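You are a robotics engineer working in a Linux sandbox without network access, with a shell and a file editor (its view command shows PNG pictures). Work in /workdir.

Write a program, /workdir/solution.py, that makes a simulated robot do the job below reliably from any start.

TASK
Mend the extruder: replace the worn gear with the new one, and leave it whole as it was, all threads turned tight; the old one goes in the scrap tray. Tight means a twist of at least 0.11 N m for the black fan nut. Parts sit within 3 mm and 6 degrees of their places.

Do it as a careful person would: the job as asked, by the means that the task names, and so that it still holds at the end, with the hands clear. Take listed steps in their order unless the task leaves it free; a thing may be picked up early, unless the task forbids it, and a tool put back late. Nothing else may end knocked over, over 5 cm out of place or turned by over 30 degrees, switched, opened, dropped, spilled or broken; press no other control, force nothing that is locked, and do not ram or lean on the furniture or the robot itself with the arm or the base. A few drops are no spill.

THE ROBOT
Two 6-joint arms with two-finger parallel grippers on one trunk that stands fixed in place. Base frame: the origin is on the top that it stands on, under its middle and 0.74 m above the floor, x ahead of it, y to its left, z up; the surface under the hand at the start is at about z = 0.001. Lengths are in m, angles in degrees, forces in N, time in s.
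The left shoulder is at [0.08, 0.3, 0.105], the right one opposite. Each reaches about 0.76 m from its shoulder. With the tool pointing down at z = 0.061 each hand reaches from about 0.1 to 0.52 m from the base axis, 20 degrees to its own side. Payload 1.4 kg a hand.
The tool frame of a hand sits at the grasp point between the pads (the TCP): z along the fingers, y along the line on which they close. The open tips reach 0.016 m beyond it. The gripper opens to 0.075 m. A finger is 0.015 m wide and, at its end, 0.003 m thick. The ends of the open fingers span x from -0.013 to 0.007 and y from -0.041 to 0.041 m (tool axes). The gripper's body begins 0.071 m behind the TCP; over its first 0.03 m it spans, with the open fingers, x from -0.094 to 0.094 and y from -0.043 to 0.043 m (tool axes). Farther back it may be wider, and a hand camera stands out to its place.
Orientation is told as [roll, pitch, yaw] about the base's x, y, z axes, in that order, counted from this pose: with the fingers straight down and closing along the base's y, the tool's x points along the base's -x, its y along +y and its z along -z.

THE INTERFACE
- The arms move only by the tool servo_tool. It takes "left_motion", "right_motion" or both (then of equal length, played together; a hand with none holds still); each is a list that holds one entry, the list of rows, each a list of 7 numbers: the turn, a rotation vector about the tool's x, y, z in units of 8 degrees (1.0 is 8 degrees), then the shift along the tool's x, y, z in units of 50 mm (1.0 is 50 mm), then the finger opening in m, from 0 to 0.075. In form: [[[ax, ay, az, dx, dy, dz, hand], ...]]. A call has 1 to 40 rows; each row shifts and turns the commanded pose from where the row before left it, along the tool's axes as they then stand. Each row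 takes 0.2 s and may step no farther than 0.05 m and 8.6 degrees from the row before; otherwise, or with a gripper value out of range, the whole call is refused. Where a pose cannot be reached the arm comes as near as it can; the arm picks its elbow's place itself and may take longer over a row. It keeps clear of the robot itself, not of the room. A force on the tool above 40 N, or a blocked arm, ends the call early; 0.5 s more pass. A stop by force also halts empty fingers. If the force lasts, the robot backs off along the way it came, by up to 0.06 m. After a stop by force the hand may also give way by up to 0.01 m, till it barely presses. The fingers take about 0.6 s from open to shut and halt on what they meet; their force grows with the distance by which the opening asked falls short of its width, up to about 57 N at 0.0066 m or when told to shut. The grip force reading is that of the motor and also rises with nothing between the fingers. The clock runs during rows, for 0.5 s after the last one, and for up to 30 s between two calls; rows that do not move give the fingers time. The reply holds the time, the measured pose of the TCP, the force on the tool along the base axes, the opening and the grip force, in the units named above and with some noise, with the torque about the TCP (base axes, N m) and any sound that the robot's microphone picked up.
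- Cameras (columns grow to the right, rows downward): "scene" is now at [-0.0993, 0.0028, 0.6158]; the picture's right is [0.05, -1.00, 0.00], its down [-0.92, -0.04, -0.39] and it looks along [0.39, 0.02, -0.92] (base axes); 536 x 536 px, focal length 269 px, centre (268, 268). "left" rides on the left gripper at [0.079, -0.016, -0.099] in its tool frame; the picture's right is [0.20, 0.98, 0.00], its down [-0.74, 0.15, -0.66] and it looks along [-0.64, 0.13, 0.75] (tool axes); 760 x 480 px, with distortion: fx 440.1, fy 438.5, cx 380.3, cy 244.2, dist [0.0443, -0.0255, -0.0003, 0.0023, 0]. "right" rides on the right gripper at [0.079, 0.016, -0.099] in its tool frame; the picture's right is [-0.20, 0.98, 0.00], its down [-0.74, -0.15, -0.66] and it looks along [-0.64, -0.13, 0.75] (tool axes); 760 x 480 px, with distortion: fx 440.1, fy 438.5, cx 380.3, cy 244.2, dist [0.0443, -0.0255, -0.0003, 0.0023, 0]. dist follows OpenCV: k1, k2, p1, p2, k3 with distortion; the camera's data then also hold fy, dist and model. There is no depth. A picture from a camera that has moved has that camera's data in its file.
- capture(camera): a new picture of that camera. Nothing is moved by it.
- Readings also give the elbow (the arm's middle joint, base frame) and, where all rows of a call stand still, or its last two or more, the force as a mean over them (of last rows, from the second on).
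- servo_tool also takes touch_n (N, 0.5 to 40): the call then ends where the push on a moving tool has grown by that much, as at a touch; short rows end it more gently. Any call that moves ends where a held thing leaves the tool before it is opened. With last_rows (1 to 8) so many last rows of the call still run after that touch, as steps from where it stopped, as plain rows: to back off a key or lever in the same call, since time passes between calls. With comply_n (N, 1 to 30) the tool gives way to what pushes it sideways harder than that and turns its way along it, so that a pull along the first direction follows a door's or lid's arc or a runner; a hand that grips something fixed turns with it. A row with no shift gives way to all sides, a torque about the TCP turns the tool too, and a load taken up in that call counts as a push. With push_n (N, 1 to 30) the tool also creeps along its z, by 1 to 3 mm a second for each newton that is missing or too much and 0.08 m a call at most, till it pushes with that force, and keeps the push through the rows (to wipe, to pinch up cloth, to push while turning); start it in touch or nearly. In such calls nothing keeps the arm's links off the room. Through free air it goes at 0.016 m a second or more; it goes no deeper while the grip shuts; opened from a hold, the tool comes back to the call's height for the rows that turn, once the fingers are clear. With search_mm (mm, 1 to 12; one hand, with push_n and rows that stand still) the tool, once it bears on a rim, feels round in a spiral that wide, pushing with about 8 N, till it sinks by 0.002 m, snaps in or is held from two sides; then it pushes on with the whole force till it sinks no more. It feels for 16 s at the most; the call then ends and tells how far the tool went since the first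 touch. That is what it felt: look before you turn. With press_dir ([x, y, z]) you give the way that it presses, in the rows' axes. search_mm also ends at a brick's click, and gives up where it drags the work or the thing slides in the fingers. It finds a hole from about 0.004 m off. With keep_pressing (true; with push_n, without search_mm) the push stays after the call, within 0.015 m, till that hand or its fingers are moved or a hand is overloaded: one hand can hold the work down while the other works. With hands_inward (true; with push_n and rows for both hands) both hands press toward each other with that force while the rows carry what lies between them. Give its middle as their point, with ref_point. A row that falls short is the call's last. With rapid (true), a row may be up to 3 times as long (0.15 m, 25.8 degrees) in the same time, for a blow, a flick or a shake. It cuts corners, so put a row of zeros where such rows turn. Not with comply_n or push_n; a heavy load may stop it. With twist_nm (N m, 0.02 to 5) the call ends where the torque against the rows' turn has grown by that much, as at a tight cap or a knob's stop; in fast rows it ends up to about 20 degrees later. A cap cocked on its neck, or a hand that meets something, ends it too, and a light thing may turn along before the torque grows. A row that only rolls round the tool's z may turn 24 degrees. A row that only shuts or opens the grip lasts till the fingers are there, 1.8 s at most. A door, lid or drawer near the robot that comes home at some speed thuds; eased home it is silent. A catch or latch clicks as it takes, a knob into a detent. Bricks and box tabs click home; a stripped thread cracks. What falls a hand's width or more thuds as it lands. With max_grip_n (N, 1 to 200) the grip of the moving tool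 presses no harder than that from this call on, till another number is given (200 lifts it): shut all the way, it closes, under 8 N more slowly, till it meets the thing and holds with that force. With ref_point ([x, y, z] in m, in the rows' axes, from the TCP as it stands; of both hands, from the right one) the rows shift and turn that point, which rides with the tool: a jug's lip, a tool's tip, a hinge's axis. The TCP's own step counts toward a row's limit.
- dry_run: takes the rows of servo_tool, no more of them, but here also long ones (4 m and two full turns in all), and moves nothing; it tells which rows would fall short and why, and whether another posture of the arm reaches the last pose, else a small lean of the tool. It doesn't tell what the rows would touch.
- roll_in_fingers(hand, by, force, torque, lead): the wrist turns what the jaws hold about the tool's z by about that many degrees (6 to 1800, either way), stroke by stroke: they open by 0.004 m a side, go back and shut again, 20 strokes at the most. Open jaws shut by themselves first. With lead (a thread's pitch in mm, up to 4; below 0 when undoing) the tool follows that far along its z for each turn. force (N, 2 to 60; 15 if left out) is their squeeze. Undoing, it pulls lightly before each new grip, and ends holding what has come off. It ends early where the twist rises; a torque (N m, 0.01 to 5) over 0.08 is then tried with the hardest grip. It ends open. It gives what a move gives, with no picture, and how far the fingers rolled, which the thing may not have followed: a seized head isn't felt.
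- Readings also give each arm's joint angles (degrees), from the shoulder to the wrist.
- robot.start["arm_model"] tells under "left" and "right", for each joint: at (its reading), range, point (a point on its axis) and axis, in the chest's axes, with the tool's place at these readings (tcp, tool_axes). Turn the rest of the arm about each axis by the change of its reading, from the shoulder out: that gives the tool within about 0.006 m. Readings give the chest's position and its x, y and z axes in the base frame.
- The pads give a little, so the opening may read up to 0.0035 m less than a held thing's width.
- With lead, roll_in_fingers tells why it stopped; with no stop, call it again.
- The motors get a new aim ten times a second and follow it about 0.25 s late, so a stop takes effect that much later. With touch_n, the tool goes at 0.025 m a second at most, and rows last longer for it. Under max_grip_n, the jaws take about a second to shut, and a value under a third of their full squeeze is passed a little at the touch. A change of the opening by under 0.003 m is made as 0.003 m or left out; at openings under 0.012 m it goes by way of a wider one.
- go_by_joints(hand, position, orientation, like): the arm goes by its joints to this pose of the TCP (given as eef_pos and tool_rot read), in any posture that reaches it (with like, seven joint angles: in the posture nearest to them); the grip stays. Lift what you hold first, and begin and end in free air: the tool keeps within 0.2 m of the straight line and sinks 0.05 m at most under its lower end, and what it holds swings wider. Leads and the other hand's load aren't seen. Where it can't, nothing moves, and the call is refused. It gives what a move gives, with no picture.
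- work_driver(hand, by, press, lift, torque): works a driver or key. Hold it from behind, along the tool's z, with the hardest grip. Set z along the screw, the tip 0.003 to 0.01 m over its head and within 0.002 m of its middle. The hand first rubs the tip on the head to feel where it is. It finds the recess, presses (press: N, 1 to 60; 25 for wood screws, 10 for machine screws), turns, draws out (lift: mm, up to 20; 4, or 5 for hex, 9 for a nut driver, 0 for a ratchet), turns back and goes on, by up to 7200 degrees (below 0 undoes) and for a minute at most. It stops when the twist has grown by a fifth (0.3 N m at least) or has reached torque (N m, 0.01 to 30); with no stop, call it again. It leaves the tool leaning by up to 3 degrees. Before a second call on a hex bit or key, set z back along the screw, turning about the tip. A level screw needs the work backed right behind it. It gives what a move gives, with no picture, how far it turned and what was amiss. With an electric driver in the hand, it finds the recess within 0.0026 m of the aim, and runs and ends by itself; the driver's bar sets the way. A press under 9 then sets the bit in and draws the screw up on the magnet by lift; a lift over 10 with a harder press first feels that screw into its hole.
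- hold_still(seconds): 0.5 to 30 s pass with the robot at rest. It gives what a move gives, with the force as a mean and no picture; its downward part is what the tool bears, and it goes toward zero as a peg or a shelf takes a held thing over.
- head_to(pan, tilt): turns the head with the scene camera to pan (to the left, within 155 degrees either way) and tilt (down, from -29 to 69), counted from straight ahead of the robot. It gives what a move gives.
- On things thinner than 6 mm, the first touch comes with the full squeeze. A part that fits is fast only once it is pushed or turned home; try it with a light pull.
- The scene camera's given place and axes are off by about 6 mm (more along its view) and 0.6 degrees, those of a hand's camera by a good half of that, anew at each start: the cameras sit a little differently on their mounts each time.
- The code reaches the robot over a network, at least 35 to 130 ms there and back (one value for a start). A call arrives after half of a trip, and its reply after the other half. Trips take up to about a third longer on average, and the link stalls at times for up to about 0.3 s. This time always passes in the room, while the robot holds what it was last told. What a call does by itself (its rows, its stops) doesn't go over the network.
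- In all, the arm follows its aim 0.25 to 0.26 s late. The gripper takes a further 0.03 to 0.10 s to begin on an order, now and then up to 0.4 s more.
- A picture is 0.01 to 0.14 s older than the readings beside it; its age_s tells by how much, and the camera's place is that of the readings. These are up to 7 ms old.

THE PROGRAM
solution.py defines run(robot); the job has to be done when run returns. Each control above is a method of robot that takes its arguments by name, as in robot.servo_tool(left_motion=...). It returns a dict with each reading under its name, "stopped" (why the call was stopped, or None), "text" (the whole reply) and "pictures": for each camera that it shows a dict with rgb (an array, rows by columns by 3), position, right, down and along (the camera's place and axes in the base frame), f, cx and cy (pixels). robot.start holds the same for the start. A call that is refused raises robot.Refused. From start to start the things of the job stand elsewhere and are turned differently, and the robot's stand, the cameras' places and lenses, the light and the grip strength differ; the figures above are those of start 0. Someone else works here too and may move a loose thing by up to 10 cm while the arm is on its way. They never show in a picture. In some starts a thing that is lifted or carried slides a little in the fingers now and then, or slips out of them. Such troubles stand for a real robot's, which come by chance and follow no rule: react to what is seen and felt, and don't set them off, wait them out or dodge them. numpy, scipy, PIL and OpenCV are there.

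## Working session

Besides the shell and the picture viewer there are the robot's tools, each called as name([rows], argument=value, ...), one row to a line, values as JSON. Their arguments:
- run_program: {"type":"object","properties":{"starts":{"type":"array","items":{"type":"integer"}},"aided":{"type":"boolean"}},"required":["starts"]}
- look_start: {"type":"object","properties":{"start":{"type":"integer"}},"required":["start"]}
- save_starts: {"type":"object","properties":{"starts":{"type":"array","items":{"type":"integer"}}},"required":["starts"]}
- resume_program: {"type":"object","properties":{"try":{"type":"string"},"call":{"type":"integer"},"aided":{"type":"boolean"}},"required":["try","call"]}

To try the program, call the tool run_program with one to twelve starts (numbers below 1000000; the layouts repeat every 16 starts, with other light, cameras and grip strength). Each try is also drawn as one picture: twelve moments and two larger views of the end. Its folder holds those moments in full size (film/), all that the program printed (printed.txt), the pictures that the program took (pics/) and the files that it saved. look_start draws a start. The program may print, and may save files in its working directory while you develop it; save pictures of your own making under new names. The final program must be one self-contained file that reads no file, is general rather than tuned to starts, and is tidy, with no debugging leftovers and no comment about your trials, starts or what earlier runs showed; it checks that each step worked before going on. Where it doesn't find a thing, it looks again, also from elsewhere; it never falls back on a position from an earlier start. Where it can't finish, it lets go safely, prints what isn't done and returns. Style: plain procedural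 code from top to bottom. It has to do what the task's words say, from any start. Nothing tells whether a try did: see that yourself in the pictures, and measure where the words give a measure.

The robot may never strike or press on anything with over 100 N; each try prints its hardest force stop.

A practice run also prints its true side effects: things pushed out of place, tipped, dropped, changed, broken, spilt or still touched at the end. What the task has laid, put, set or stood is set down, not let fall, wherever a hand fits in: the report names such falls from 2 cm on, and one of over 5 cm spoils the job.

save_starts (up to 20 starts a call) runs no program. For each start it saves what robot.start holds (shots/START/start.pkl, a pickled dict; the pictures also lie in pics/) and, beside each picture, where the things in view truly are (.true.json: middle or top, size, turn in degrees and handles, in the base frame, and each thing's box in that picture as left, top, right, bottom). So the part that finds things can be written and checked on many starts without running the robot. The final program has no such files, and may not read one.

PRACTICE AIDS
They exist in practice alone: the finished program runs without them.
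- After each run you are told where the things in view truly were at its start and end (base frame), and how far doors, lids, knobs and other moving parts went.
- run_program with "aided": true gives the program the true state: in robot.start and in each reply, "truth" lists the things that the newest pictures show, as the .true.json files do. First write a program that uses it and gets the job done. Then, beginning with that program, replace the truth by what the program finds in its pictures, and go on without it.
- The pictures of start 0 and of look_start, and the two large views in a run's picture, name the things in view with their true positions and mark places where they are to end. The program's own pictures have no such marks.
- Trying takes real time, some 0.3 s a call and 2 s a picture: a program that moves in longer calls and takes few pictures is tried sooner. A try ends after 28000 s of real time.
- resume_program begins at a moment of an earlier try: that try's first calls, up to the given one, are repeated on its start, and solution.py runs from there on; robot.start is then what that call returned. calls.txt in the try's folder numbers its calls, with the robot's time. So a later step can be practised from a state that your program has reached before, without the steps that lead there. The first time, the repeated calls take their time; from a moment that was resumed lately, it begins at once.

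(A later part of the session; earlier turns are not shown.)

run_program(starts=[112,113,114,115,116,118,119,120,121,122,124,127], aided=true)

```text
start 112: the program ran to its end; ended at 1811 s after 957 calls; force stops 0; side effects: none; picture: runs/018_start112/film.png
truly, at the start (base frame, m): new gear middle [0.196, -0.163, 0.009], turned 155.0 degrees; extruder cover middle [0.255, 0.017, 0.082], turned -90.0 degrees; heat sink middle [0.255, 0.018, 0.091], turned -90.0 degrees; cooling fan middle [0.255, 0.018, 0.102], turned -90.0 degrees; fan guard middle [0.255, 0.018, 0.11], turned -90.0 degrees; black fan nut middle [0.271, 0.001, 0.119], turned -90.0 degrees; black fan nut middle [0.239, 0.034, 0.119], turned -90.0 degrees; scrap tray top [0.345, 0.084, 0.006], turned -65.0 degrees; stepper driver middle [0.38, -0.287, 0.014], turned -90.0 degrees; stepper driver middle [0.38, -0.342, 0.014], turned -90.0 degrees; stepper driver middle [0.32, -0.287, 0.014], turned -90.0 degrees; stepper driver middle [0.32, -0.342, 0.014], turned -90.0 degrees; plug-in relay middle [0.255, -0.288, 0.017], turned -90.0 degrees; plug-in relay middle [0.255, -0.343, 0.017], turned -90.0 degrees; scrap tray middle [0.345, 0.084, 0.013], turned -65.0 degrees; leaflet middle [0.569, -0.502, 0.133], turned -90.0 degrees
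truly, at the end (base frame, m): extruder cover middle [0.254, 0.018, 0.082], turned -90.0 degrees; heat sink middle [0.255, 0.017, 0.091], turned -90.0 degrees; cooling fan middle [0.254, 0.018, 0.102], turned -90.0 degrees; fan guard middle [0.254, 0.018, 0.11], turned -90.0 degrees; black fan nut middle [0.271, 0.001, 0.119], turned 61.0 degrees; black fan nut middle [0.239, 0.033, 0.119], turned -29.0 degrees; worn gear middle [0.351, 0.081, 0.013], turned -67.0 degrees; scrap tray top [0.345, 0.084, 0.006], turned -65.0 degrees; folded teal t-shirt middle [0.165, 0.559, 0.031], turned -89.0 degrees; folded teal t-shirt middle [0.168, 0.563, 0.01], turned -91.0 degrees; terminal block middle [0.285, -0.677, 0.018], turned -90.0 degrees; menu knob middle [0.17, -0.592, 0.01], turned -90.0 degrees; yellow fuse middle [0.23, -0.678, 0.017], turned -90.0 degrees; terminal block middle [0.337, -0.677, 0.018], turned -90.0 degrees; red fuse middle [0.185, -0.678, 0.017], turned -90.0 degrees; terminal block middle [0.389, -0.677, 0.018], turned -90.0 degrees
the bearing is not where it was; trying again
fake; trying again
the fan is not where it was; trying again
the fan guard is not where it was; trying again
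the far nut is not where it was; trying again
the near nut is not where it was; trying again
The extruder is mended.

start 113: the program ran to its end; ended at 2016 s after 1065 calls; force stops 0; side effects: none; picture: runs/018_start113/film.png
truly, at the start (base frame, m): new gear middle [0.177, 0.092, 0.008], turned 1.0 degrees; extruder cover middle [0.305, 0.067, 0.082], turned -90.0 degrees; heat sink middle [0.305, 0.068, 0.091], turned -90.0 degrees; cooling fan middle [0.305, 0.068, 0.102], turned -90.0 degrees; fan guard middle [0.305, 0.068, 0.11], turned -90.0 degrees; black fan nut middle [0.321, 0.051, 0.119], turned -90.0 degrees; black fan nut middle [0.289, 0.084, 0.119], turned -90.0 degrees; scrap tray top [0.206, -0.101, 0.006], turned -64.0 degrees; stepper driver middle [0.37, -0.292, 0.014], turned -90.0 degrees; stepper driver middle [0.43, -0.292, 0.014], turned -90.0 degrees; stepper driver middle [0.37, -0.237, 0.014], turned -90.0 degrees; stepper driver middle [0.43, -0.237, 0.014], turned -90.0 degrees; plug-in relay middle [0.305, -0.293, 0.017], turned -90.0 degrees; plug-in relay middle [0.305, -0.238, 0.017], turned -90.0 degrees; processor module middle [0.22, -0.377, 0.009], turned -90.0 degrees; leaflet middle [0.619, -0.452, 0.133], turned -90.0 degrees
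truly, at the end (base frame, m): extruder cover middle [0.305, 0.068, 0.082], turned -90.0 degrees; heat sink middle [0.305, 0.068, 0.091], turned -90.0 degrees; cooling fan middle [0.305, 0.068, 0.102], turned -90.0 degrees; fan guard middle [0.306, 0.068, 0.11], turned -90.0 degrees; black fan nut middle [0.321, 0.051, 0.119], turned 68.0 degrees; black fan nut middle [0.289, 0.083, 0.119], turned -106.0 degrees; worn gear middle [0.206, -0.104, 0.013], turned -103.0 degrees; scrap tray top [0.206, -0.101, 0.006], turned -64.0 degrees; folded teal t-shirt middle [0.215, 0.609, 0.031], turned -89.0 degrees; folded teal t-shirt middle [0.218, 0.613, 0.01], turned -91.0 degrees; yellow fuse middle [0.28, -0.628, 0.017], turned -90.0 degrees; red fuse middle [0.235, -0.628, 0.017], turned -90.0 degrees; terminal block middle [0.335, -0.627, 0.018], turned -90.0 degrees; display module middle [0.22, -0.467, 0.01], turned -90.0 degrees; terminal block middle [0.387, -0.627, 0.018], turned -90.0 degrees; terminal block middle [0.439, -0.627, 0.018], turned -90.0 degrees
the fan slipped out of the fingers; trying again
the bearing slipped out of the fingers; trying again
the fan guard is not where it was; trying again
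the far nut is not where it was; trying again
the near nut is not where it was; trying again
the near nut is not where it was; trying again
the fingers missed the near nut; trying again
The extruder is mended.

start 114: the program ran to its end; ended at 2307 s after 1197 calls; force stops 0; side effects: none; picture: runs/018_start114/film.png
truly, at the start (base frame, m): new gear middle [0.382, 0.042, 0.009], turned -29.0 degrees; extruder cover middle [0.305, 0.067, 0.082], turned -90.0 degrees; heat sink middle [0.305, 0.068, 0.091], turned -90.0 degrees; cooling fan middle [0.305, 0.068, 0.102], turned -90.0 degrees; fan guard middle [0.305, 0.068, 0.11], turned -90.0 degrees; black fan nut middle [0.321, 0.051, 0.119], turned -90.0 degrees; black fan nut middle [0.289, 0.084, 0.119], turned -90.0 degrees; scrap tray top [0.27, -0.112, 0.006], turned 112.0 degrees; stepper driver middle [0.37, -0.292, 0.014], turned -90.0 degrees; stepper driver middle [0.43, -0.292, 0.014], turned -90.0 degrees; stepper driver middle [0.37, -0.237, 0.014], turned -90.0 degrees; stepper driver middle [0.43, -0.237, 0.014], turned -90.0 degrees; plug-in relay middle [0.305, -0.293, 0.017], turned -90.0 degrees; plug-in relay middle [0.305, -0.238, 0.017], turned -90.0 degrees; processor module middle [0.22, -0.377, 0.009], turned -90.0 degrees; scrap tray middle [0.27, -0.112, 0.013], turned 112.0 degrees
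truly, at the end (base frame, m): extruder cover middle [0.305, 0.068, 0.082], turned -89.0 degrees; heat sink middle [0.305, 0.068, 0.091], turned -89.0 degrees; cooling fan middle [0.305, 0.068, 0.102], turned -89.0 degrees; fan guard middle [0.305, 0.068, 0.11], turned -89.0 degrees; black fan nut middle [0.321, 0.051, 0.119], turned -87.0 degrees; black fan nut middle [0.289, 0.084, 0.119], turned -75.0 degrees; worn gear middle [0.275, -0.119, 0.013], turned 7.0 degrees; scrap tray top [0.27, -0.112, 0.006], turned 112.0 degrees; folded teal t-shirt middle [0.215, 0.609, 0.031], turned -89.0 degrees; yellow fuse middle [0.28, -0.628, 0.017], turned -90.0 degrees; red fuse middle [0.235, -0.628, 0.017], turned -90.0 degrees; terminal block middle [0.335, -0.627, 0.018], turned -90.0 degrees; folded teal t-shirt middle [0.218, 0.613, 0.01], turned -91.0 degrees; terminal block middle [0.387, -0.627, 0.018], turned -90.0 degrees; display module middle [0.22, -0.467, 0.01], turned -90.0 degrees; terminal block middle [0.439, -0.627, 0.018], turned -90.0 degrees
fake; trying again
the cover is not where it was; trying again
fake; trying again
the fingers did not get round the far nut; trying again
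the near nut is not where it was; trying again
the fingers missed the near nut; trying again
the near nut is not where it was; trying again
the fingers missed the near nut; trying again
the near nut slipped out of the fingers; trying again
the fingers missed the near nut; trying again
The extruder is mended.

start 115: the program ran to its end; ended at 2303 s after 1232 calls; force stops 0; side effects: none; picture: runs/018_start115/film.png
truly, at the start (base frame, m): new gear middle [0.174, -0.02, 0.007], turned -177.0 degrees; cooling fan middle [0.305, 0.018, 0.102], turned -90.0 degrees; fan guard middle [0.305, 0.018, 0.11], turned -90.0 degrees; black fan nut middle [0.321, 0.001, 0.119], turned -90.0 degrees; black fan nut middle [0.289, 0.034, 0.119], turned -90.0 degrees; scrap tray top [0.282, -0.174, 0.006], turned 96.0 degrees; stepper driver middle [0.37, -0.287, 0.014], turned -90.0 degrees; stepper driver middle [0.43, -0.287, 0.014], turned -90.0 degrees; stepper driver middle [0.37, -0.342, 0.014], turned -90.0 degrees; stepper driver middle [0.43, -0.342, 0.014], turned -90.0 degrees; plug-in relay middle [0.305, -0.288, 0.017], turned -90.0 degrees; plug-in relay middle [0.305, -0.343, 0.017], turned -90.0 degrees; scrap tray middle [0.282, -0.174, 0.013], turned 96.0 degrees; leaflet middle [0.619, -0.502, 0.133], turned -90.0 degrees; display module middle [0.22, -0.517, 0.01], turned -90.0 degrees; leaflet middle [0.593, 0.038, 0.133], turned -91.0 degrees
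truly, at the end (base frame, m): extruder cover middle [0.305, 0.018, 0.082], turned -90.0 degrees; heat sink middle [0.305, 0.017, 0.091], turned -90.0 degrees; cooling fan middle [0.305, 0.018, 0.102], turned -90.0 degrees; fan guard middle [0.306, 0.017, 0.11], turned -90.0 degrees; black fan nut middle [0.321, 0.001, 0.119], turned -57.0 degrees; black fan nut middle [0.289, 0.034, 0.119], turned 3.0 degrees; worn gear middle [0.287, -0.161, 0.013], turned -106.0 degrees; scrap tray top [0.282, -0.175, 0.006], turned 96.0 degrees; folded teal t-shirt middle [0.215, 0.559, 0.031], turned -89.0 degrees; folded teal t-shirt middle [0.218, 0.563, 0.01], turned -91.0 degrees; menu knob middle [0.22, -0.592, 0.01], turned -90.0 degrees; display module middle [0.22, -0.517, 0.01], turned -90.0 degrees; yellow fuse middle [0.28, -0.678, 0.017], turned -90.0 degrees; red fuse middle [0.235, -0.678, 0.017], turned -90.0 degrees; terminal block middle [0.335, -0.677, 0.018], turned -90.0 degrees; processor module middle [0.22, -0.427, 0.009], turned -90.0 degrees
the new gear slipped out of the fingers; trying again
the fingers cannot get at the new gear; trying again
the fingers cannot get at the new gear; trying again
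the hand did not get to where it should; trying again
the bearing is not where it was; trying again
fake; trying again
the heat sink slipped out of the fingers; trying again
the fan is not where it was; trying again
the far nut is not where it was; trying again
the near nut is not where it was; trying again
the near nut is not on the extruder; trying again
The extruder is mended.

start 116: the program ran to its end; ended at 1835 s after 967 calls; force stops 0; side effects: none; picture: runs/018_start116/film.png
truly, at the start (base frame, m): cooling fan middle [0.305, -0.032, 0.102], turned -90.0 degrees; fan guard middle [0.305, -0.032, 0.11], turned -90.0 degrees; scrap tray top [0.349, -0.234, 0.006], turned 90.0 degrees; stepper driver middle [0.37, -0.337, 0.014], turned -90.0 degrees; stepper driver middle [0.43, -0.337, 0.014], turned -90.0 degrees; scrap tray middle [0.349, -0.234, 0.013], turned 90.0 degrees; plug-in relay middle [0.305, -0.338, 0.017], turned -90.0 degrees; stepper driver middle [0.37, -0.392, 0.014], turned -90.0 degrees; stepper driver middle [0.43, -0.392, 0.014], turned -90.0 degrees; plug-in relay middle [0.305, -0.393, 0.017], turned -90.0 degrees; folded teal t-shirt middle [0.215, 0.509, 0.031], turned -89.0 degrees; folded teal t-shirt middle [0.218, 0.513, 0.01], turned -91.0 degrees; leaflet middle [0.592, -0.036, 0.133], turned -86.0 degrees; leaflet middle [0.619, -0.552, 0.133], turned -90.0 degrees; display module middle [0.22, -0.567, 0.01], turned -90.0 degrees; menu knob middle [0.22, -0.642, 0.01], turned -90.0 degrees
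truly, at the end (base frame, m): new gear middle [0.305, -0.033, 0.062], turned 168.0 degrees; extruder cover middle [0.304, -0.033, 0.082], turned -90.0 degrees; cooling fan middle [0.305, -0.032, 0.102], turned -90.0 degrees; fan guard middle [0.305, -0.033, 0.11], turned -90.0 degrees; black fan nut middle [0.289, -0.016, 0.119], turned -98.0 degrees; worn gear middle [0.347, -0.237, 0.013], turned -18.0 degrees; scrap tray top [0.349, -0.234, 0.006], turned 90.0 degrees; folded teal t-shirt middle [0.215, 0.509, 0.031], turned -89.0 degrees; folded teal t-shirt middle [0.218, 0.513, 0.01], turned -91.0 degrees; processor module middle [0.22, -0.477, 0.009], turned -90.0 degrees; menu knob middle [0.22, -0.642, 0.01], turned -90.0 degrees; plug-in relay middle [0.305, -0.393, 0.017], turned -90.0 degrees; yellow fuse middle [0.28, -0.728, 0.017], turned -90.0 degrees; terminal block middle [0.335, -0.727, 0.018], turned -90.0 degrees; red fuse middle [0.235, -0.728, 0.017], turned -90.0 degrees; stepper driver middle [0.37, -0.392, 0.014], turned -90.0 degrees
the worn gear clings to the bearing; trying again
the bearing is not where it was; trying again
fake; trying again
the fan guard is not where it was; trying again
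the near nut is not where it was; trying again
The extruder is mended.

start 118: the program ran to its end; ended at 1862 s after 1001 calls; force stops 1, the hardest at 43 N; side effects: none; picture: runs/018_start118/film.png
truly, at the start (base frame, m): extruder cover middle [0.305, 0.117, 0.082], turned -90.0 degrees; heat sink middle [0.305, 0.118, 0.091], turned -90.0 degrees; cooling fan middle [0.305, 0.118, 0.102], turned -90.0 degrees; fan guard middle [0.305, 0.118, 0.11], turned -90.0 degrees; scrap tray top [0.222, -0.064, 0.006], turned 54.0 degrees; stepper driver middle [0.37, -0.242, 0.014], turned -90.0 degrees; stepper driver middle [0.43, -0.242, 0.014], turned -90.0 degrees; plug-in relay middle [0.305, -0.243, 0.017], turned -90.0 degrees; stepper driver middle [0.43, -0.187, 0.014], turned -90.0 degrees; plug-in relay middle [0.305, -0.188, 0.017], turned -90.0 degrees; processor module middle [0.22, -0.327, 0.009], turned -90.0 degrees; leaflet middle [0.619, -0.402, 0.133], turned -90.0 degrees; leaflet middle [0.598, 0.091, 0.133], turned -91.0 degrees; scrap tray middle [0.222, -0.064, 0.013], turned 54.0 degrees; folded teal t-shirt middle [0.215, 0.659, 0.031], turned -89.0 degrees; folded teal t-shirt middle [0.218, 0.663, 0.01], turned -91.0 degrees
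truly, at the end (base frame, m): extruder cover middle [0.304, 0.118, 0.082], turned -90.0 degrees; heat sink middle [0.304, 0.117, 0.091], turned -90.0 degrees; cooling fan middle [0.305, 0.118, 0.102], turned -90.0 degrees; fan guard middle [0.305, 0.117, 0.11], turned -90.0 degrees; black fan nut middle [0.321, 0.101, 0.119], turned 70.0 degrees; black fan nut middle [0.289, 0.134, 0.119], turned 96.0 degrees; scrap tray top [0.222, -0.064, 0.006], turned 54.0 degrees; yellow fuse middle [0.28, -0.578, 0.017], turned -90.0 degrees; red fuse middle [0.235, -0.578, 0.017], turned -90.0 degrees; terminal block middle [0.335, -0.577, 0.018], turned -90.0 degrees; terminal block middle [0.387, -0.577, 0.018], turned -90.0 degrees; folded teal t-shirt middle [0.215, 0.659, 0.031], turned -89.0 degrees; folded teal t-shirt middle [0.218, 0.663, 0.01], turned -91.0 degrees; display module middle [0.22, -0.417, 0.01], turned -90.0 degrees; terminal block middle [0.439, -0.577, 0.018], turned -90.0 degrees; processor module middle [0.22, -0.327, 0.009], turned -90.0 degrees
the fan slipped out of the fingers; trying again
the fingers missed the new gear; trying again
the bearing is not where it was; trying again
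the cover is not where it was; trying again
the far nut is not where it was; trying again
the near nut is not where it was; trying again
The extruder is mended.

start 119: the program ran to its end; ended at 1600 s after 892 calls; force stops 0; side effects: none; picture: runs/018_start119/film.png
truly, at the start (base frame, m): new gear middle [0.142, 0.067, 0.007], turned -25.0 degrees; extruder cover middle [0.305, 0.167, 0.082], turned -90.0 degrees; heat sink middle [0.305, 0.168, 0.091], turned -90.0 degrees; cooling fan middle [0.305, 0.168, 0.102], turned -90.0 degrees; fan guard middle [0.305, 0.168, 0.11], turned -90.0 degrees; black fan nut middle [0.321, 0.151, 0.119], turned -90.0 degrees; black fan nut middle [0.289, 0.184, 0.119], turned -90.0 degrees; scrap tray top [0.211, -0.078, 0.006], turned 84.0 degrees; stepper driver middle [0.37, -0.192, 0.014], turned -90.0 degrees; stepper driver middle [0.43, -0.192, 0.014], turned -90.0 degrees; plug-in relay middle [0.305, -0.193, 0.017], turned -90.0 degrees; stepper driver middle [0.37, -0.137, 0.014], turned -90.0 degrees; stepper driver middle [0.43, -0.137, 0.014], turned -90.0 degrees; plug-in relay middle [0.305, -0.138, 0.017], turned -90.0 degrees; processor module middle [0.22, -0.277, 0.009], turned -90.0 degrees; leaflet middle [0.619, -0.352, 0.133], turned -90.0 degrees
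truly, at the end (base frame, m): extruder cover middle [0.306, 0.168, 0.082], turned -90.0 degrees; heat sink middle [0.306, 0.167, 0.091], turned -90.0 degrees; cooling fan middle [0.305, 0.168, 0.102], turned -90.0 degrees; fan guard middle [0.304, 0.168, 0.11], turned -90.0 degrees; black fan nut middle [0.321, 0.151, 0.119], turned -61.0 degrees; black fan nut middle [0.289, 0.184, 0.119], turned -47.0 degrees; worn gear middle [0.215, -0.085, 0.013], turned -102.0 degrees; scrap tray top [0.211, -0.078, 0.006], turned 84.0 degrees; yellow fuse middle [0.28, -0.528, 0.017], turned -90.0 degrees; terminal block middle [0.335, -0.527, 0.018], turned -90.0 degrees; terminal block middle [0.387, -0.527, 0.018], turned -90.0 degrees; menu knob middle [0.22, -0.442, 0.01], turned -90.0 degrees; terminal block middle [0.439, -0.527, 0.018], turned -90.0 degrees; folded teal t-shirt middle [0.215, 0.709, 0.031], turned -89.0 degrees; folded teal t-shirt middle [0.218, 0.713, 0.01], turned -91.0 degrees; display module middle [0.22, -0.367, 0.01], turned -90.0 degrees
the new gear slipped out of the fingers; trying again
the bearing is not where it was; trying again
fake; trying again
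the far nut is not where it was; trying again
the near nut is not where it was; trying again
The extruder is mended.

start 120: the program ran to its end; ended at 2802 s after 1375 calls; force stops 0; side effects: none; picture: runs/018_start120/film.png
truly, at the start (base frame, m): new gear middle [0.17, 0.049, 0.009], turned -6.0 degrees; extruder cover middle [0.255, 0.067, 0.082], turned -90.0 degrees; heat sink middle [0.255, 0.068, 0.091], turned -90.0 degrees; cooling fan middle [0.255, 0.068, 0.102], turned -90.0 degrees; fan guard middle [0.255, 0.068, 0.11], turned -90.0 degrees; black fan nut middle [0.271, 0.051, 0.119], turned -90.0 degrees; black fan nut middle [0.239, 0.084, 0.119], turned -90.0 degrees; scrap tray top [0.236, -0.111, 0.006], turned 172.0 degrees; stepper driver middle [0.38, -0.292, 0.014], turned -90.0 degrees; stepper driver middle [0.38, -0.237, 0.014], turned -90.0 degrees; stepper driver middle [0.32, -0.292, 0.014], turned -90.0 degrees; stepper driver middle [0.32, -0.237, 0.014], turned -90.0 degrees; plug-in relay middle [0.255, -0.293, 0.017], turned -90.0 degrees; plug-in relay middle [0.255, -0.238, 0.017], turned -90.0 degrees; leaflet middle [0.569, -0.452, 0.133], turned -90.0 degrees; leaflet middle [0.551, 0.07, 0.133], turned -93.0 degrees
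truly, at the end (base frame, m): extruder cover middle [0.255, 0.068, 0.082], turned -90.0 degrees; heat sink middle [0.256, 0.068, 0.091], turned -90.0 degrees; cooling fan middle [0.255, 0.068, 0.102], turned -90.0 degrees; fan guard middle [0.255, 0.068, 0.11], turned -90.0 degrees; black fan nut middle [0.271, 0.051, 0.119], turned 173.0 degrees; black fan nut middle [0.239, 0.083, 0.119], turned -33.0 degrees; worn gear middle [0.244, -0.119, 0.013], turned -156.0 degrees; scrap tray top [0.235, -0.111, 0.006], turned 173.0 degrees; terminal block middle [0.285, -0.627, 0.018], turned -90.0 degrees; yellow fuse middle [0.23, -0.628, 0.017], turned -90.0 degrees; terminal block middle [0.337, -0.627, 0.018], turned -90.0 degrees; folded teal t-shirt middle [0.165, 0.609, 0.031], turned -89.0 degrees; red fuse middle [0.185, -0.628, 0.017], turned -90.0 degrees; terminal block middle [0.389, -0.627, 0.018], turned -90.0 degrees; folded teal t-shirt middle [0.168, 0.613, 0.01], turned -91.0 degrees; processor module middle [0.17, -0.377, 0.009], turned -90.0 degrees
the worn gear slipped out of the fingers; trying again
the worn gear is not where it was; trying again
the fingers missed the worn gear; trying again
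the worn gear is not where it was; trying again
the worn gear looks different each time; trying again
the worn gear is not where it was; trying again
the fingers cannot get at the worn gear; trying again
the worn gear is not where it was; trying again
the worn gear is not where it was; trying again
the worn gear is not where it was; trying again
the fingers cannot get at the worn gear; trying again
the bearing is not where it was; trying again
the far nut is not where it was; trying again
fake; trying again
The extruder is mended.

start 121: the program ran to its end; ended at 1915 s after 1026 calls; force stops 0; side effects: none; picture: runs/018_start121/film.png
truly, at the start (base frame, m): new gear middle [0.192, -0.142, 0.009], turned 132.0 degrees; extruder cover middle [0.305, -0.033, 0.082], turned -90.0 degrees; heat sink middle [0.305, -0.032, 0.091], turned -90.0 degrees; cooling fan middle [0.305, -0.032, 0.102], turned -90.0 degrees; fan guard middle [0.305, -0.032, 0.11], turned -90.0 degrees; black fan nut middle [0.321, -0.049, 0.119], turned -90.0 degrees; black fan nut middle [0.289, -0.016, 0.119], turned -90.0 degrees; scrap tray top [0.293, -0.233, 0.006], turned 121.0 degrees; stepper driver middle [0.37, -0.337, 0.014], turned -90.0 degrees; stepper driver middle [0.43, -0.337, 0.014], turned -90.0 degrees; plug-in relay middle [0.305, -0.338, 0.017], turned -90.0 degrees; stepper driver middle [0.37, -0.392, 0.014], turned -90.0 degrees; stepper driver middle [0.43, -0.392, 0.014], turned -90.0 degrees; plug-in relay middle [0.305, -0.393, 0.017], turned -90.0 degrees; scrap tray middle [0.293, -0.233, 0.013], turned 121.0 degrees; processor module middle [0.22, -0.477, 0.009], turned -90.0 degrees
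truly, at the end (base frame, m): new gear middle [0.305, -0.032, 0.062], turned 29.0 degrees; shaft bearing middle [0.305, -0.032, 0.073], turned -137.0 degrees; extruder cover middle [0.306, -0.033, 0.082], turned -90.0 degrees; heat sink middle [0.304, -0.033, 0.091], turned -90.0 degrees; cooling fan middle [0.305, -0.032, 0.102], turned -90.0 degrees; fan guard middle [0.304, -0.033, 0.11], turned -90.0 degrees; black fan nut middle [0.321, -0.048, 0.119], turned -150.0 degrees; black fan nut middle [0.289, -0.016, 0.119], turned -90.0 degrees; worn gear middle [0.293, -0.231, 0.013], turned -16.0 degrees; scrap tray top [0.293, -0.233, 0.006], turned 121.0 degrees; folded teal t-shirt middle [0.215, 0.509, 0.031], turned -89.0 degrees; display module middle [0.22, -0.567, 0.01], turned -90.0 degrees; folded teal t-shirt middle [0.218, 0.513, 0.01], turned -91.0 degrees; menu knob middle [0.22, -0.642, 0.01], turned -90.0 degrees; processor module middle [0.22, -0.477, 0.009], turned -90.0 degrees; yellow fuse middle [0.28, -0.728, 0.017], turned -90.0 degrees
something is in the way of the heat sink; trying again
the new gear slipped out of the fingers; trying again
the bearing is not where it was; trying again
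the far nut is not where it was; trying again
the fingers did not get round the far nut; trying again
the near nut is not where it was; trying again
The extruder is mended.

start 122: the program ran to its end; ended at 1670 s after 885 calls; force stops 0; side effects: none; picture: runs/018_start122/film.png
truly, at the start (base frame, m): new gear middle [0.155, 0.067, 0.007], turned 49.0 degrees; heat sink middle [0.305, 0.068, 0.091], turned -90.0 degrees; cooling fan middle [0.305, 0.068, 0.102], turned -90.0 degrees; fan guard middle [0.305, 0.068, 0.11], turned -90.0 degrees; black fan nut middle [0.321, 0.051, 0.119], turned -90.0 degrees; black fan nut middle [0.289, 0.084, 0.119], turned -90.0 degrees; scrap tray top [0.259, -0.09, 0.006], turned -98.0 degrees; stepper driver middle [0.37, -0.292, 0.014], turned -90.0 degrees; stepper driver middle [0.43, -0.292, 0.014], turned -90.0 degrees; stepper driver middle [0.37, -0.237, 0.014], turned -90.0 degrees; stepper driver middle [0.43, -0.237, 0.014], turned -90.0 degrees; plug-in relay middle [0.305, -0.293, 0.017], turned -90.0 degrees; plug-in relay middle [0.305, -0.238, 0.017], turned -90.0 degrees; processor module middle [0.22, -0.377, 0.009], turned -90.0 degrees; leaflet middle [0.619, -0.452, 0.133], turned -90.0 degrees; scrap tray middle [0.259, -0.09, 0.013], turned -98.0 degrees
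truly, at the end (base frame, m): extruder cover middle [0.305, 0.068, 0.082], turned -90.0 degrees; heat sink middle [0.305, 0.068, 0.091], turned -90.0 degrees; cooling fan middle [0.305, 0.068, 0.102], turned -90.0 degrees; fan guard middle [0.305, 0.068, 0.11], turned -90.0 degrees; black fan nut middle [0.321, 0.051, 0.119], turned -38.0 degrees; black fan nut middle [0.289, 0.083, 0.119], turned -19.0 degrees; worn gear middle [0.262, -0.097, 0.013], turned -61.0 degrees; scrap tray top [0.259, -0.09, 0.006], turned -98.0 degrees; folded teal t-shirt middle [0.215, 0.609, 0.031], turned -89.0 degrees; yellow fuse middle [0.28, -0.628, 0.017], turned -90.0 degrees; red fuse middle [0.235, -0.628, 0.017], turned -90.0 degrees; folded teal t-shirt middle [0.218, 0.613, 0.01], turned -91.0 degrees; terminal block middle [0.335, -0.627, 0.018], turned -90.0 degrees; display module middle [0.22, -0.467, 0.01], turned -90.0 degrees; terminal block middle [0.387, -0.627, 0.018], turned -90.0 degrees; terminal block middle [0.439, -0.627, 0.018], turned -90.0 degrees
the cover slipped out of the fingers; trying again
fake; trying again
the fan is not where it was; trying again
the far nut is not where it was; trying again
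the near nut is not where it was; trying again
The extruder is mended.

start 124: the program ran to its end; ended at 2313 s after 1227 calls; force stops 0; side effects: none; picture: runs/018_start124/film.png
truly, at the start (base frame, m): new gear middle [0.292, -0.079, 0.009], turned 85.0 degrees; extruder cover middle [0.305, 0.017, 0.082], turned -90.0 degrees; heat sink middle [0.305, 0.018, 0.091], turned -90.0 degrees; cooling fan middle [0.305, 0.018, 0.102], turned -90.0 degrees; fan guard middle [0.305, 0.018, 0.11], turned -90.0 degrees; black fan nut middle [0.321, 0.001, 0.119], turned -90.0 degrees; black fan nut middle [0.289, 0.034, 0.119], turned -90.0 degrees; scrap tray top [0.145, -0.097, 0.005], turned 56.0 degrees; stepper driver middle [0.37, -0.287, 0.014], turned -90.0 degrees; stepper driver middle [0.43, -0.287, 0.014], turned -90.0 degrees; stepper driver middle [0.37, -0.342, 0.014], turned -90.0 degrees; stepper driver middle [0.43, -0.342, 0.014], turned -90.0 degrees; plug-in relay middle [0.305, -0.288, 0.017], turned -90.0 degrees; plug-in relay middle [0.305, -0.343, 0.017], turned -90.0 degrees; leaflet middle [0.619, -0.502, 0.133], turned -90.0 degrees; display module middle [0.22, -0.517, 0.01], turned -90.0 degrees
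truly, at the end (base frame, m): extruder cover middle [0.305, 0.018, 0.082], turned -90.0 degrees; heat sink middle [0.305, 0.018, 0.091], turned -90.0 degrees; cooling fan middle [0.305, 0.017, 0.102], turned -91.0 degrees; fan guard middle [0.305, 0.018, 0.11], turned -90.0 degrees; black fan nut middle [0.321, 0.001, 0.119], turned -147.0 degrees; black fan nut middle [0.289, 0.034, 0.119], turned 179.0 degrees; worn gear middle [0.144, -0.102, 0.012], turned -113.0 degrees; scrap tray top [0.145, -0.097, 0.005], turned 56.0 degrees; folded teal t-shirt middle [0.215, 0.559, 0.031], turned -89.0 degrees; folded teal t-shirt middle [0.218, 0.563, 0.01], turned -91.0 degrees; display module middle [0.22, -0.517, 0.01], turned -90.0 degrees; yellow fuse middle [0.28, -0.678, 0.017], turned -90.0 degrees; red fuse middle [0.235, -0.678, 0.017], turned -90.0 degrees; terminal block middle [0.335, -0.677, 0.018], turned -90.0 degrees; processor module middle [0.22, -0.427, 0.009], turned -90.0 degrees; terminal block middle [0.387, -0.677, 0.018], turned -90.0 degrees
the heat sink slipped out of the fingers; trying again
the bearing slipped out of the fingers; trying again
the bearing is not where it was; trying again
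the fingers cannot get at the bearing; trying again
the bearing is not where it was; trying again
the fingers cannot get at the bearing; trying again
the fingers cannot get at the bearing; trying again
the fingers cannot get at the bearing; trying again
the fingers cannot get at the bearing; trying again
the fingers cannot get at the bearing; trying again
the fan is not where it was; trying again
the fan guard is not where it was; trying again
the far nut is not where it was; trying again
the near nut is not where it was; trying again
The extruder is mended.

start 127: the program ran to its end; ended at 1099 s after 557 calls; force stops 0; side effects: none; picture: runs/018_start127/film.png
truly, at the start (base frame, m): new gear middle [0.119, -0.039, 0.007], turned 115.0 degrees; extruder cover middle [0.305, 0.117, 0.082], turned -90.0 degrees; heat sink middle [0.305, 0.118, 0.091], turned -90.0 degrees; cooling fan middle [0.305, 0.118, 0.102], turned -90.0 degrees; fan guard middle [0.305, 0.118, 0.11], turned -90.0 degrees; black fan nut middle [0.321, 0.101, 0.119], turned -90.0 degrees; black fan nut middle [0.289, 0.134, 0.119], turned -90.0 degrees; scrap tray top [0.31, -0.048, 0.006], turned 70.0 degrees; stepper driver middle [0.37, -0.242, 0.014], turned -90.0 degrees; stepper driver middle [0.43, -0.242, 0.014], turned -90.0 degrees; plug-in relay middle [0.305, -0.243, 0.017], turned -90.0 degrees; stepper driver middle [0.37, -0.187, 0.014], turned -90.0 degrees; stepper driver middle [0.43, -0.187, 0.014], turned -90.0 degrees; plug-in relay middle [0.305, -0.188, 0.017], turned -90.0 degrees; processor module middle [0.22, -0.327, 0.009], turned -90.0 degrees; leaflet middle [0.619, -0.402, 0.133], turned -90.0 degrees
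truly, at the end (base frame, m): new gear middle [0.305, 0.117, 0.062], turned 166.0 degrees; shaft bearing middle [0.305, 0.118, 0.073], turned -118.0 degrees; extruder cover middle [0.323, 0.059, 0.015], turned -66.0 degrees; heat sink middle [0.218, 0.065, 0.008], turned -147.0 degrees; cooling fan middle [0.396, 0.118, 0.007], turned -169.0 degrees; fan guard middle [0.356, 0.236, 0.005], turned -102.0 degrees; black fan nut middle [0.253, 0.217, 0.008], turned 99.0 degrees; black fan nut middle [0.253, 0.182, 0.008], turned 26.0 degrees; worn gear middle [0.313, -0.052, 0.013], turned -63.0 degrees; scrap tray top [0.31, -0.048, 0.006], turned 70.0 degrees; folded teal t-shirt middle [0.215, 0.659, 0.031], turned -89.0 degrees; folded teal t-shirt middle [0.218, 0.663, 0.01], turned -91.0 degrees; scrap tray middle [0.31, -0.048, 0.013], turned 70.0 degrees; leaflet middle [0.598, 0.068, 0.133], turned -87.0 degrees; plug-in relay middle [0.305, -0.243, 0.017], turned -90.0 degrees; stepper driver middle [0.37, -0.242, 0.014], turned -90.0 degrees
the fan guard slipped out of the fingers; trying again
the bearing is not where it was; trying again
fake; trying again
the cover slipped out of the fingers; trying again
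Stopped: row 3 steps farther than a row can; nothing moved. Not done: cover to seat, heat sink to seat, fan to seat, fan guard to seat, far nut to seat, near nut to seat
the hand is not yet clear: row 3 steps farther than a row can; nothing moved
the hand is not yet clear: row 3 steps farther than a row can; nothing moved
the hand is not yet clear: row 3 steps farther than a row can; nothing moved
the hand is not yet clear: row 3 steps farther than a row can; nothing moved
the hand is not yet clear: row 3 steps farther than a row can; nothing moved
```

```bash
cd /workdir; cat dev/lg.sh; tail -42 runs/018_start127/log.txt | cut -c1-220; tail -5 runs/018_start127/calls.txt
```

```text
#!/bin/bash
# lg.sh RUN FROM TO : condensed log between calls
awk -v a=$2 -v b=$3 '{c=substr($1,2)+0} c>=a && c<=b' /workdir/runs/$1/log.txt | grep -vE "    spot |shares|checkpoint|swing|by size" | awk '/truth/{k=$0; sub(/^\[[0-9 ]*\] */,"",k); if (k==last) next; last=k} {print}' | sed 's/stopped in row . (.* hand): //; s/  */ /g' | cut -c1-${4:-150}
<run_path>.Mishap: the hand did not get to where it should

During handling of the above exception, another exception occurred:

Traceback (most recent call last):
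  File "solution.py", line 1974, in run
    bring(*to_do[0])
    ~~~~~^^^^^^^^^^^
  File "solution.py", line 1925, in bring
    pick_loose(part)
    ~~~~~~~~~~^^^^^^
  File "solution.py", line 1586, in pick_loose
    switch_to(arm)
    ~~~~~~~~~^^^^^
  File "solution.py", line 1144, in switch_to
    calibrate(arm)
    ~~~~~~~~~^^^^^
  File "solution.py", line 1127, in calibrate
    if arrives(arm, overlook(arm, height if arm.sightings else 0.155, *station)):
       ~~~~~~~^^^^^^^^^^^^^^^^^^^^^^^^^^^^^^^^^^^^^^^^^^^^^^^^^^^^^^^^^^^^^^^^^^
  File "solution.py", line 934, in arrives
    back_off(arm)
    ~~~~~~~~^^^^^
  File "solution.py", line 1899, in back_off
    if not slide(arm, eased(arm, shifted(here, UP * rise)), touch_n=10):
           ~~~~~^^^^^^^^^^^^^^^^^^^^^^^^^^^^^^^^^^^^^^^^^^^^^^^^^^^^^^^
  File "solution.py", line 949, in slide
    return play(arm, [read_of(arm, between(here, target, s)) for s in shares], **options)
  File "solution.py", line 2061, in play
    return _play(arm, path, **options)
  File "solution.py", line 863, in play
    job.reply = job.robot.servo_tool(**{f"{arm.side}_motion": [rows[first:first + 40]]}, **options)
                ~~~~~~~~~~~~~~~~~~~~^^^^^^^^^^^^^^^^^^^^^^^^^^^^^^^^^^^^^^^^^^^^^^^^^^^^^^^^^^^^^^^
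  File "solution.py", line 2014, in g
    r = f(**kw)
Refused: row 3 steps farther than a row can; nothing moved

547 1080.9 s servo_tool
548 1081.0 s capture
549 1082.5 s servo_tool
550 1082.6 s capture
551 1090.6 s servo_tool
```

```bash
cd /workdir && for r in runs/018_*; do echo == $r; grep -hE "MISHAP|SLIP|SWITCH|DRAG|NOWAY|HOLD NOT|>>" $r/log.txt | grep -v "is not where it was" | cut -c1-130 | head -22; done
```

```text
== runs/018_start112
[262 518]    >> stopped in row 16 (left hand): the held thing left the tool; the commanded pose is now the measured one
[533 954] MISHAP fake
[604 1085] SWITCH right
[633 1147] SWITCH left
[794 1482]    >> stopped in row 4 (left hand): the torque grew by the amount asked; the commanded pose is now the measured one
[940 1783]    >> stopped in row 3 (left hand): the torque grew by the amount asked; the commanded pose is now the measured one
== runs/018_start113
[273 532] SLIP fan [ -0.44   1.04 126.54]
[277 538] MISHAP the fan slipped out of the fingers
[370 660] SLIP bearing [  2.76   0.77 124.75]
[374 664] MISHAP the bearing slipped out of the fingers
[445 767]    >> the left tool went since the first touch: [-0.0017, -0.0008, -0.0259] | stopped in row 2 (left hand): it sank and 
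[747 1339]    >> stopped in row 4 (left hand): the torque grew by the amount asked; the commanded pose is now the measured one
[806 1462] MISHAP the fingers missed the near nut
[832 1532] SWITCH right
[884 1641] SWITCH left
[1047 1987]    >> stopped in row 3 (left hand): the torque grew by the amount asked; the commanded pose is now the measured one
== runs/018_start114
[436 796] MISHAP fake
[582 1028] MISHAP fake
[607 1074] MISHAP the fingers did not get round the far nut
[742 1346]    >> stopped in row 6 (left hand): the torque grew by the amount asked; the commanded pose is now the measured one
[802 1463] MISHAP the fingers missed the near nut
[859 1599] SWITCH right
[884 1654] MISHAP the fingers missed the near nut
[924 1750] SWITCH left
[941 1788] SLIP near nut [-29.09   8.54 146.3 ]
[942 1788]    >> heard: thud
[945 1792] MISHAP the near nut slipped out of the fingers
[967 1845]    >> the left forearm leant on something, up to 14 N
[969 1847]    >> the left forearm leant on something, up to 19 N
[970 1849]    >> the left forearm leant on something, up to 6 N
[971 1850]    >> the left forearm leant on something, up to 8 N
[972 1851]    >> the left forearm leant on something, up to 12 N
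[973 1853]    >> the left forearm leant on something, up to 5 N
[975 1854]    >> the left forearm leant on something, up to 21 N
[976 1856]    >> the left forearm leant on something, up to 29 N
[977 1857]    >> the left forearm leant on something, up to 40 N | hardest press of base, trunk or arm so far: 36 N | stops so far
[978 1858]    >> the left forearm leant on something, up to 11 N | hardest press of base, trunk or arm so far: 36 N | stops so far
[979 1860]    >> the left forearm leant on something, up to 11 N | hardest press of base, trunk or arm so far: 36 N | stops so far
== runs/018_start115
[392 709] SLIP new gear [  0.09   0.16 116.57]
[396 714] MISHAP the new gear slipped out of the fingers
[422 763] MISHAP the fingers cannot get at the new gear
[430 788] DRAG left new gear [-24.15   6.47   0.  ]
[436 803] MISHAP the fingers cannot get at the new gear
[447 827] SWITCH right
[464 868] NOWAY [0.31 0.02 0.14] 51 -19 [0.49 0.05 0.04] 163 40
[464 868] MISHAP the hand did not get to where it should
[472 900] SWITCH left
[489 948]    >> the left forearm leant on something, up to 10 N
[490 950]    >> the left forearm leant on something, up to 4 N
[591 1117] MISHAP fake
[658 1236] SLIP heat sink [-70.52 106.84  32.79]
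[662 1242] MISHAP the heat sink slipped out of the fingers
[930 1754]    >> stopped in row 7 (left hand): the torque grew by the amount asked; the commanded pose is now the measured one
[1018 1893] MISHAP the near nut is not on the extruder
[1216 2275]    >> stopped in row 5 (left hand): the torque grew by the amount asked; the commanded pose is now the measured one
== runs/018_start116
[332 631] MISHAP the worn gear clings to the bearing
[437 785]    >> the right tool went since the first touch: [0.0017, 0.0001, -0.0259] | stopped in row 2 (right hand): it sank and 
[459 849] SWITCH left
[498 922] SWITCH right
[530 978]    >> the right tool went since the first touch: [-0.0005, 0.0027, -0.0122] | stopped in row 2 (right hand): it sank and
[583 1065]    >> the right tool went since the first touch: [0.0034, -0.0004, -0.0367] | stopped in row 2 (right hand): it sank an
[588 1086] MISHAP fake
[773 1445]    >> stopped in row 5 (right hand): the torque grew by the amount asked; the commanded pose is now the measured one
[801 1500] SWITCH left
[829 1550] SWITCH right
[853 1596]    >> the right tool went since the first touch: [-0.0011, 0.0017, -0.0058] | stopped in row 2 (right hand): it sank an
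[951 1808]    >> stopped in row 4 (right hand): the torque grew by the amount asked; the commanded pose is now the measured one
== runs/018_start118
[281 559] SLIP fan [  0.4    2.14 127.88]
[285 565] MISHAP the fan slipped out of the fingers
[406 742] SLIP worn gear [ -82.47 -192.09   11.69]
[425 766]    >> stops so far: 1, the hardest at 43 N | stopped in row 1 (left hand): the force on the tool passed its limit at 43 
[426 766]    >> stops so far: 1, the hardest at 43 N
[426 767] MISHAP the fingers missed the new gear
[427 767]    >> stops so far: 1, the hardest at 43 N
[428 769]    >> stops so far: 1, the hardest at 43 N
[429 771]    >> stops so far: 1, the hardest at 43 N
[430 772]    >> stops so far: 1, the hardest at 43 N
[431 792]    >> stops so far: 1, the hardest at 43 N
[433 798]    >> stops so far: 1, the hardest at 43 N
[434 798]    >> stops so far: 1, the hardest at 43 N
[436 806]    >> stops so far: 1, the hardest at 43 N
[438 812]    >> stops so far: 1, the hardest at 43 N
[440 817]    >> stops so far: 1, the hardest at 43 N
[442 819]    >> stops so far: 1, the hardest at 43 N
[444 824]    >> stops so far: 1, the hardest at 43 N
[445 828]    >> stops so far: 1, the hardest at 43 N
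[447 837]    >> stops so far: 1, the hardest at 43 N
[448 838]    >> stops so far: 1, the hardest at 43 N
[449 840]    >> stops so far: 1, the hardest at 43 N
== runs/018_start119
[297 569] SLIP heat sink [ -9.62 129.48   1.56]
[389 699] SLIP new gear [-158.17 -106.14  141.15]
[390 699]    >> heard: thud
[393 704] MISHAP the new gear slipped out of the fingers
[427 757]    >> the left tool went since the first touch: [-0.0017, -0.0007, -0.0259] | stopped in row 2 (left hand): it sank and 
[473 832] MISHAP fake
[704 1257]    >> stopped in row 4 (left hand): the torque grew by the amount asked; the commanded pose is now the measured one
[875 1574]    >> stopped in row 4 (left hand): the torque grew by the amount asked; the commanded pose is now the measured one
== runs/018_start120
[307 574] SLIP fan [ -1.28 130.13   1.11]
[403 707] SLIP worn gear [ -36.48 -132.51  132.86]
[404 707]    >> heard: thud
[407 712] MISHAP the worn gear slipped out of the fingers
[429 765] SWITCH right
[472 875] SWITCH left
[489 910] MISHAP the fingers missed the worn gear
[552 1048] MISHAP the worn gear looks different each time
[580 1113] SWITCH right
[608 1196] MISHAP the fingers cannot get at the worn gear
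[648 1303] SWITCH left
[712 1454] SWITCH right
[790 1678] NOWAY [0.19 0.18 0.09] 38 -24 [-0.05  0.19  0.07] 30 -34
[793 1696] SWITCH left
[813 1752] DRAG left worn gear [ 6.47 24.15  0.  ]
[818 1768] MISHAP the fingers cannot get at the worn gear
[1116 2259]    >> the left tool went since the first touch: [0.0011, -0.0034, -0.0058] | stopped in row 2 (left hand): it sank and
[1212 2486]    >> stopped in row 3 (left hand): the torque grew by the amount asked; the commanded pose is now the measured one
[1226 2503] MISHAP fake
[1255 2550]    >> the left tool went since the first touch: [0.0011, -0.0024, -0.0058] | stopped in row 2 (left hand): it sank and
[1353 2769]    >> stopped in row 3 (left hand): the torque grew by the amount asked; the commanded pose is now the measured one
== runs/018_start121
[307 598] SLIP heat sink [-69.9  109.82  10.88]
[311 602] MISHAP something is in the way of the heat sink
[414 773] SLIP new gear [-0.51 -0.4  83.82]
[418 778] MISHAP the new gear slipped out of the fingers
[642 1140] MISHAP the fingers did not get round the far nut
[652 1167] SWITCH left
[687 1238] SWITCH right
[831 1528]    >> stopped in row 4 (right hand): the torque grew by the amount asked; the commanded pose is now the measured one
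[1005 1879]    >> stopped in row 4 (right hand): the torque grew by the amount asked; the commanded pose is now the measured one
== runs/018_start122
[305 582]    >> heard: thud | stopped in row 15 (left hand): the held thing left the tool; the commanded pose is now the measured 
[305 586] MISHAP the cover slipped out of the fingers
[392 706] MISHAP fake
[531 926]    >> the left tool went since the first touch: [-0.0006, -0.001, 0.0002]
[556 978]    >> the left tool went since the first touch: [-0.001, -0.001, 0.0005]
[693 1280]    >> stopped in row 4 (left hand): the torque grew by the amount asked; the commanded pose is now the measured one
[868 1639]    >> stopped in row 8 (left hand): the torque grew by the amount asked; the commanded pose is now the measured one
== runs/018_start124
[309 595] SLIP heat sink [ -0.34  -0.07 126.16]
[313 601] MISHAP the heat sink slipped out of the fingers
[379 688] SLIP bearing [  2.27   1.74 122.2 ]
[383 692] MISHAP the bearing slipped out of the fingers
[488 877] DRAG left bearing [ 6.47 24.15  0.  ]
[494 892] MISHAP the fingers cannot get at the bearing
[544 1001] DRAG left bearing [ 17.68 -17.68   0.  ]
[549 1015] MISHAP the fingers cannot get at the bearing
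[572 1057] MISHAP the fingers cannot get at the bearing
[603 1127] MISHAP the fingers cannot get at the bearing
[624 1177] DRAG left bearing [ 17.68 -17.68   0.  ]
[629 1191] MISHAP the fingers cannot get at the bearing
[668 1272] DRAG left bearing [24.15  6.47  0.  ]
[672 1286] MISHAP the fingers cannot get at the bearing
[837 1557]    >> the left tool went since the first touch: [0.0001, -0.0023, -0.0249] | stopped in row 2 (left hand): it sank and 
[1030 1944]    >> stopped in row 17 (left hand): the torque grew by the amount asked; the commanded pose is now the measured one
[1069 2009] HOLD NOT SEEN 0.319
[1210 2286]    >> stopped in row 3 (left hand): the torque grew by the amount asked; the commanded pose is now the measured one
== runs/018_start127
[256 534] SLIP fan guard [ 50.16 120.07   3.78]
[260 540] MISHAP the fan guard slipped out of the fingers
[408 790]    >> the left tool went since the first touch: [-0.0009, -0.0018, -0.0257] | stopped in row 2 (left hand): it sank and 
[488 938]    >> the left tool went since the first touch: [-0.001, -0.0007, -0.0114] | stopped in row 2 (left hand): it sank and b
[495 958] MISHAP fake
[515 1002] SLIP cover [-22.64   5.28 173.93]
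[516 1002]    >> heard: thud
[519 1008] MISHAP the cover slipped out of the fingers
[534 1040] SWITCH right
[550 1082] NOWAY [0.31 0.12 0.14] 59 -20 [0.3  0.12 0.15] 90 -18
[551 1091] NOWAY [0.34 0.15 0.15] 63 -25 [0.3  0.12 0.15] 31 -22
```

```bash
cd /workdir && bash dev/lg.sh 018_start127 515 560 170 | head -60; grep -h "leant" runs/01[2-8]*/log.txt | wc -l; grep -c "leant" runs/01[2-8]*/log.txt | grep -v ":0"
```

```text
[515 1002] SLIP cover [-22.64 5.28 173.93]
[516 1002] >> heard: thud
[519 1008] MISHAP the cover slipped out of the fingers
[523 1011] sight 0.674 [-0.67 -0.94 0.69] [0.24 0.1 0.01]
[523 1011] truth extruder cover [ 18. -58.5 11. ] -66.0 180
[525 1013] sight 0.74 [-0.29 -0.67 0.3 ] [-0.08 0.08 -0.29]
[527 1018] sight 0.779 [ 0.9 1.01 -1. ] [-0.47 0.17 0.07]
[529 1024] sight 0.741 [0.32 0.1 0.16] [ 0.57 -0.35 0.3 ]
[531 1031] HINTS [ 20. -62.] [48. 86.] [-116. -78.] [ -2. -154.] [-186. -160.] [-128. 294.] [-23. 6.] [62. 19.] 8
[534 1040] SPOT cover [ 19.96 -59.31 7.97] tilt 0.0 0.947
[534 1040] SWITCH right
[540 1063] mount 0.956 [-2.7 1.07 2.34] [ 0.23 -0.06 -0.07]
[542 1065] sight 0.453 [ 6.18 -25.52 -2.25] [-2.49 -0.59 6.35]
[544 1069] sight 0.797 [ 10.82 -11.38 -9.06] [-6.39 -1.78 4.12]
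[546 1076] sight 0.77 [-2.75 1.35 0.41] [0.66 0.87 0.66]
[548 1081] sight 0.812 [ 0.21 -0.34 -0.12] [-0.47 -0.22 -0.64]
[550 1082] sight 0.748 [ 0.43 -0.47 -0.3 ] [ 0. -0.04 -0.08]
[550 1082] NOWAY [0.31 0.12 0.14] 59 -20 [0.3 0.12 0.15] 90 -18
[551 1091] NOWAY [0.34 0.15 0.15] 63 -25 [0.3 0.12 0.15] 31 -22
[552 1091] EXC Traceback (most recent call last):
16
runs/016_start87/log.txt:1
runs/018_start114/log.txt:13
runs/018_start115/log.txt:2
```

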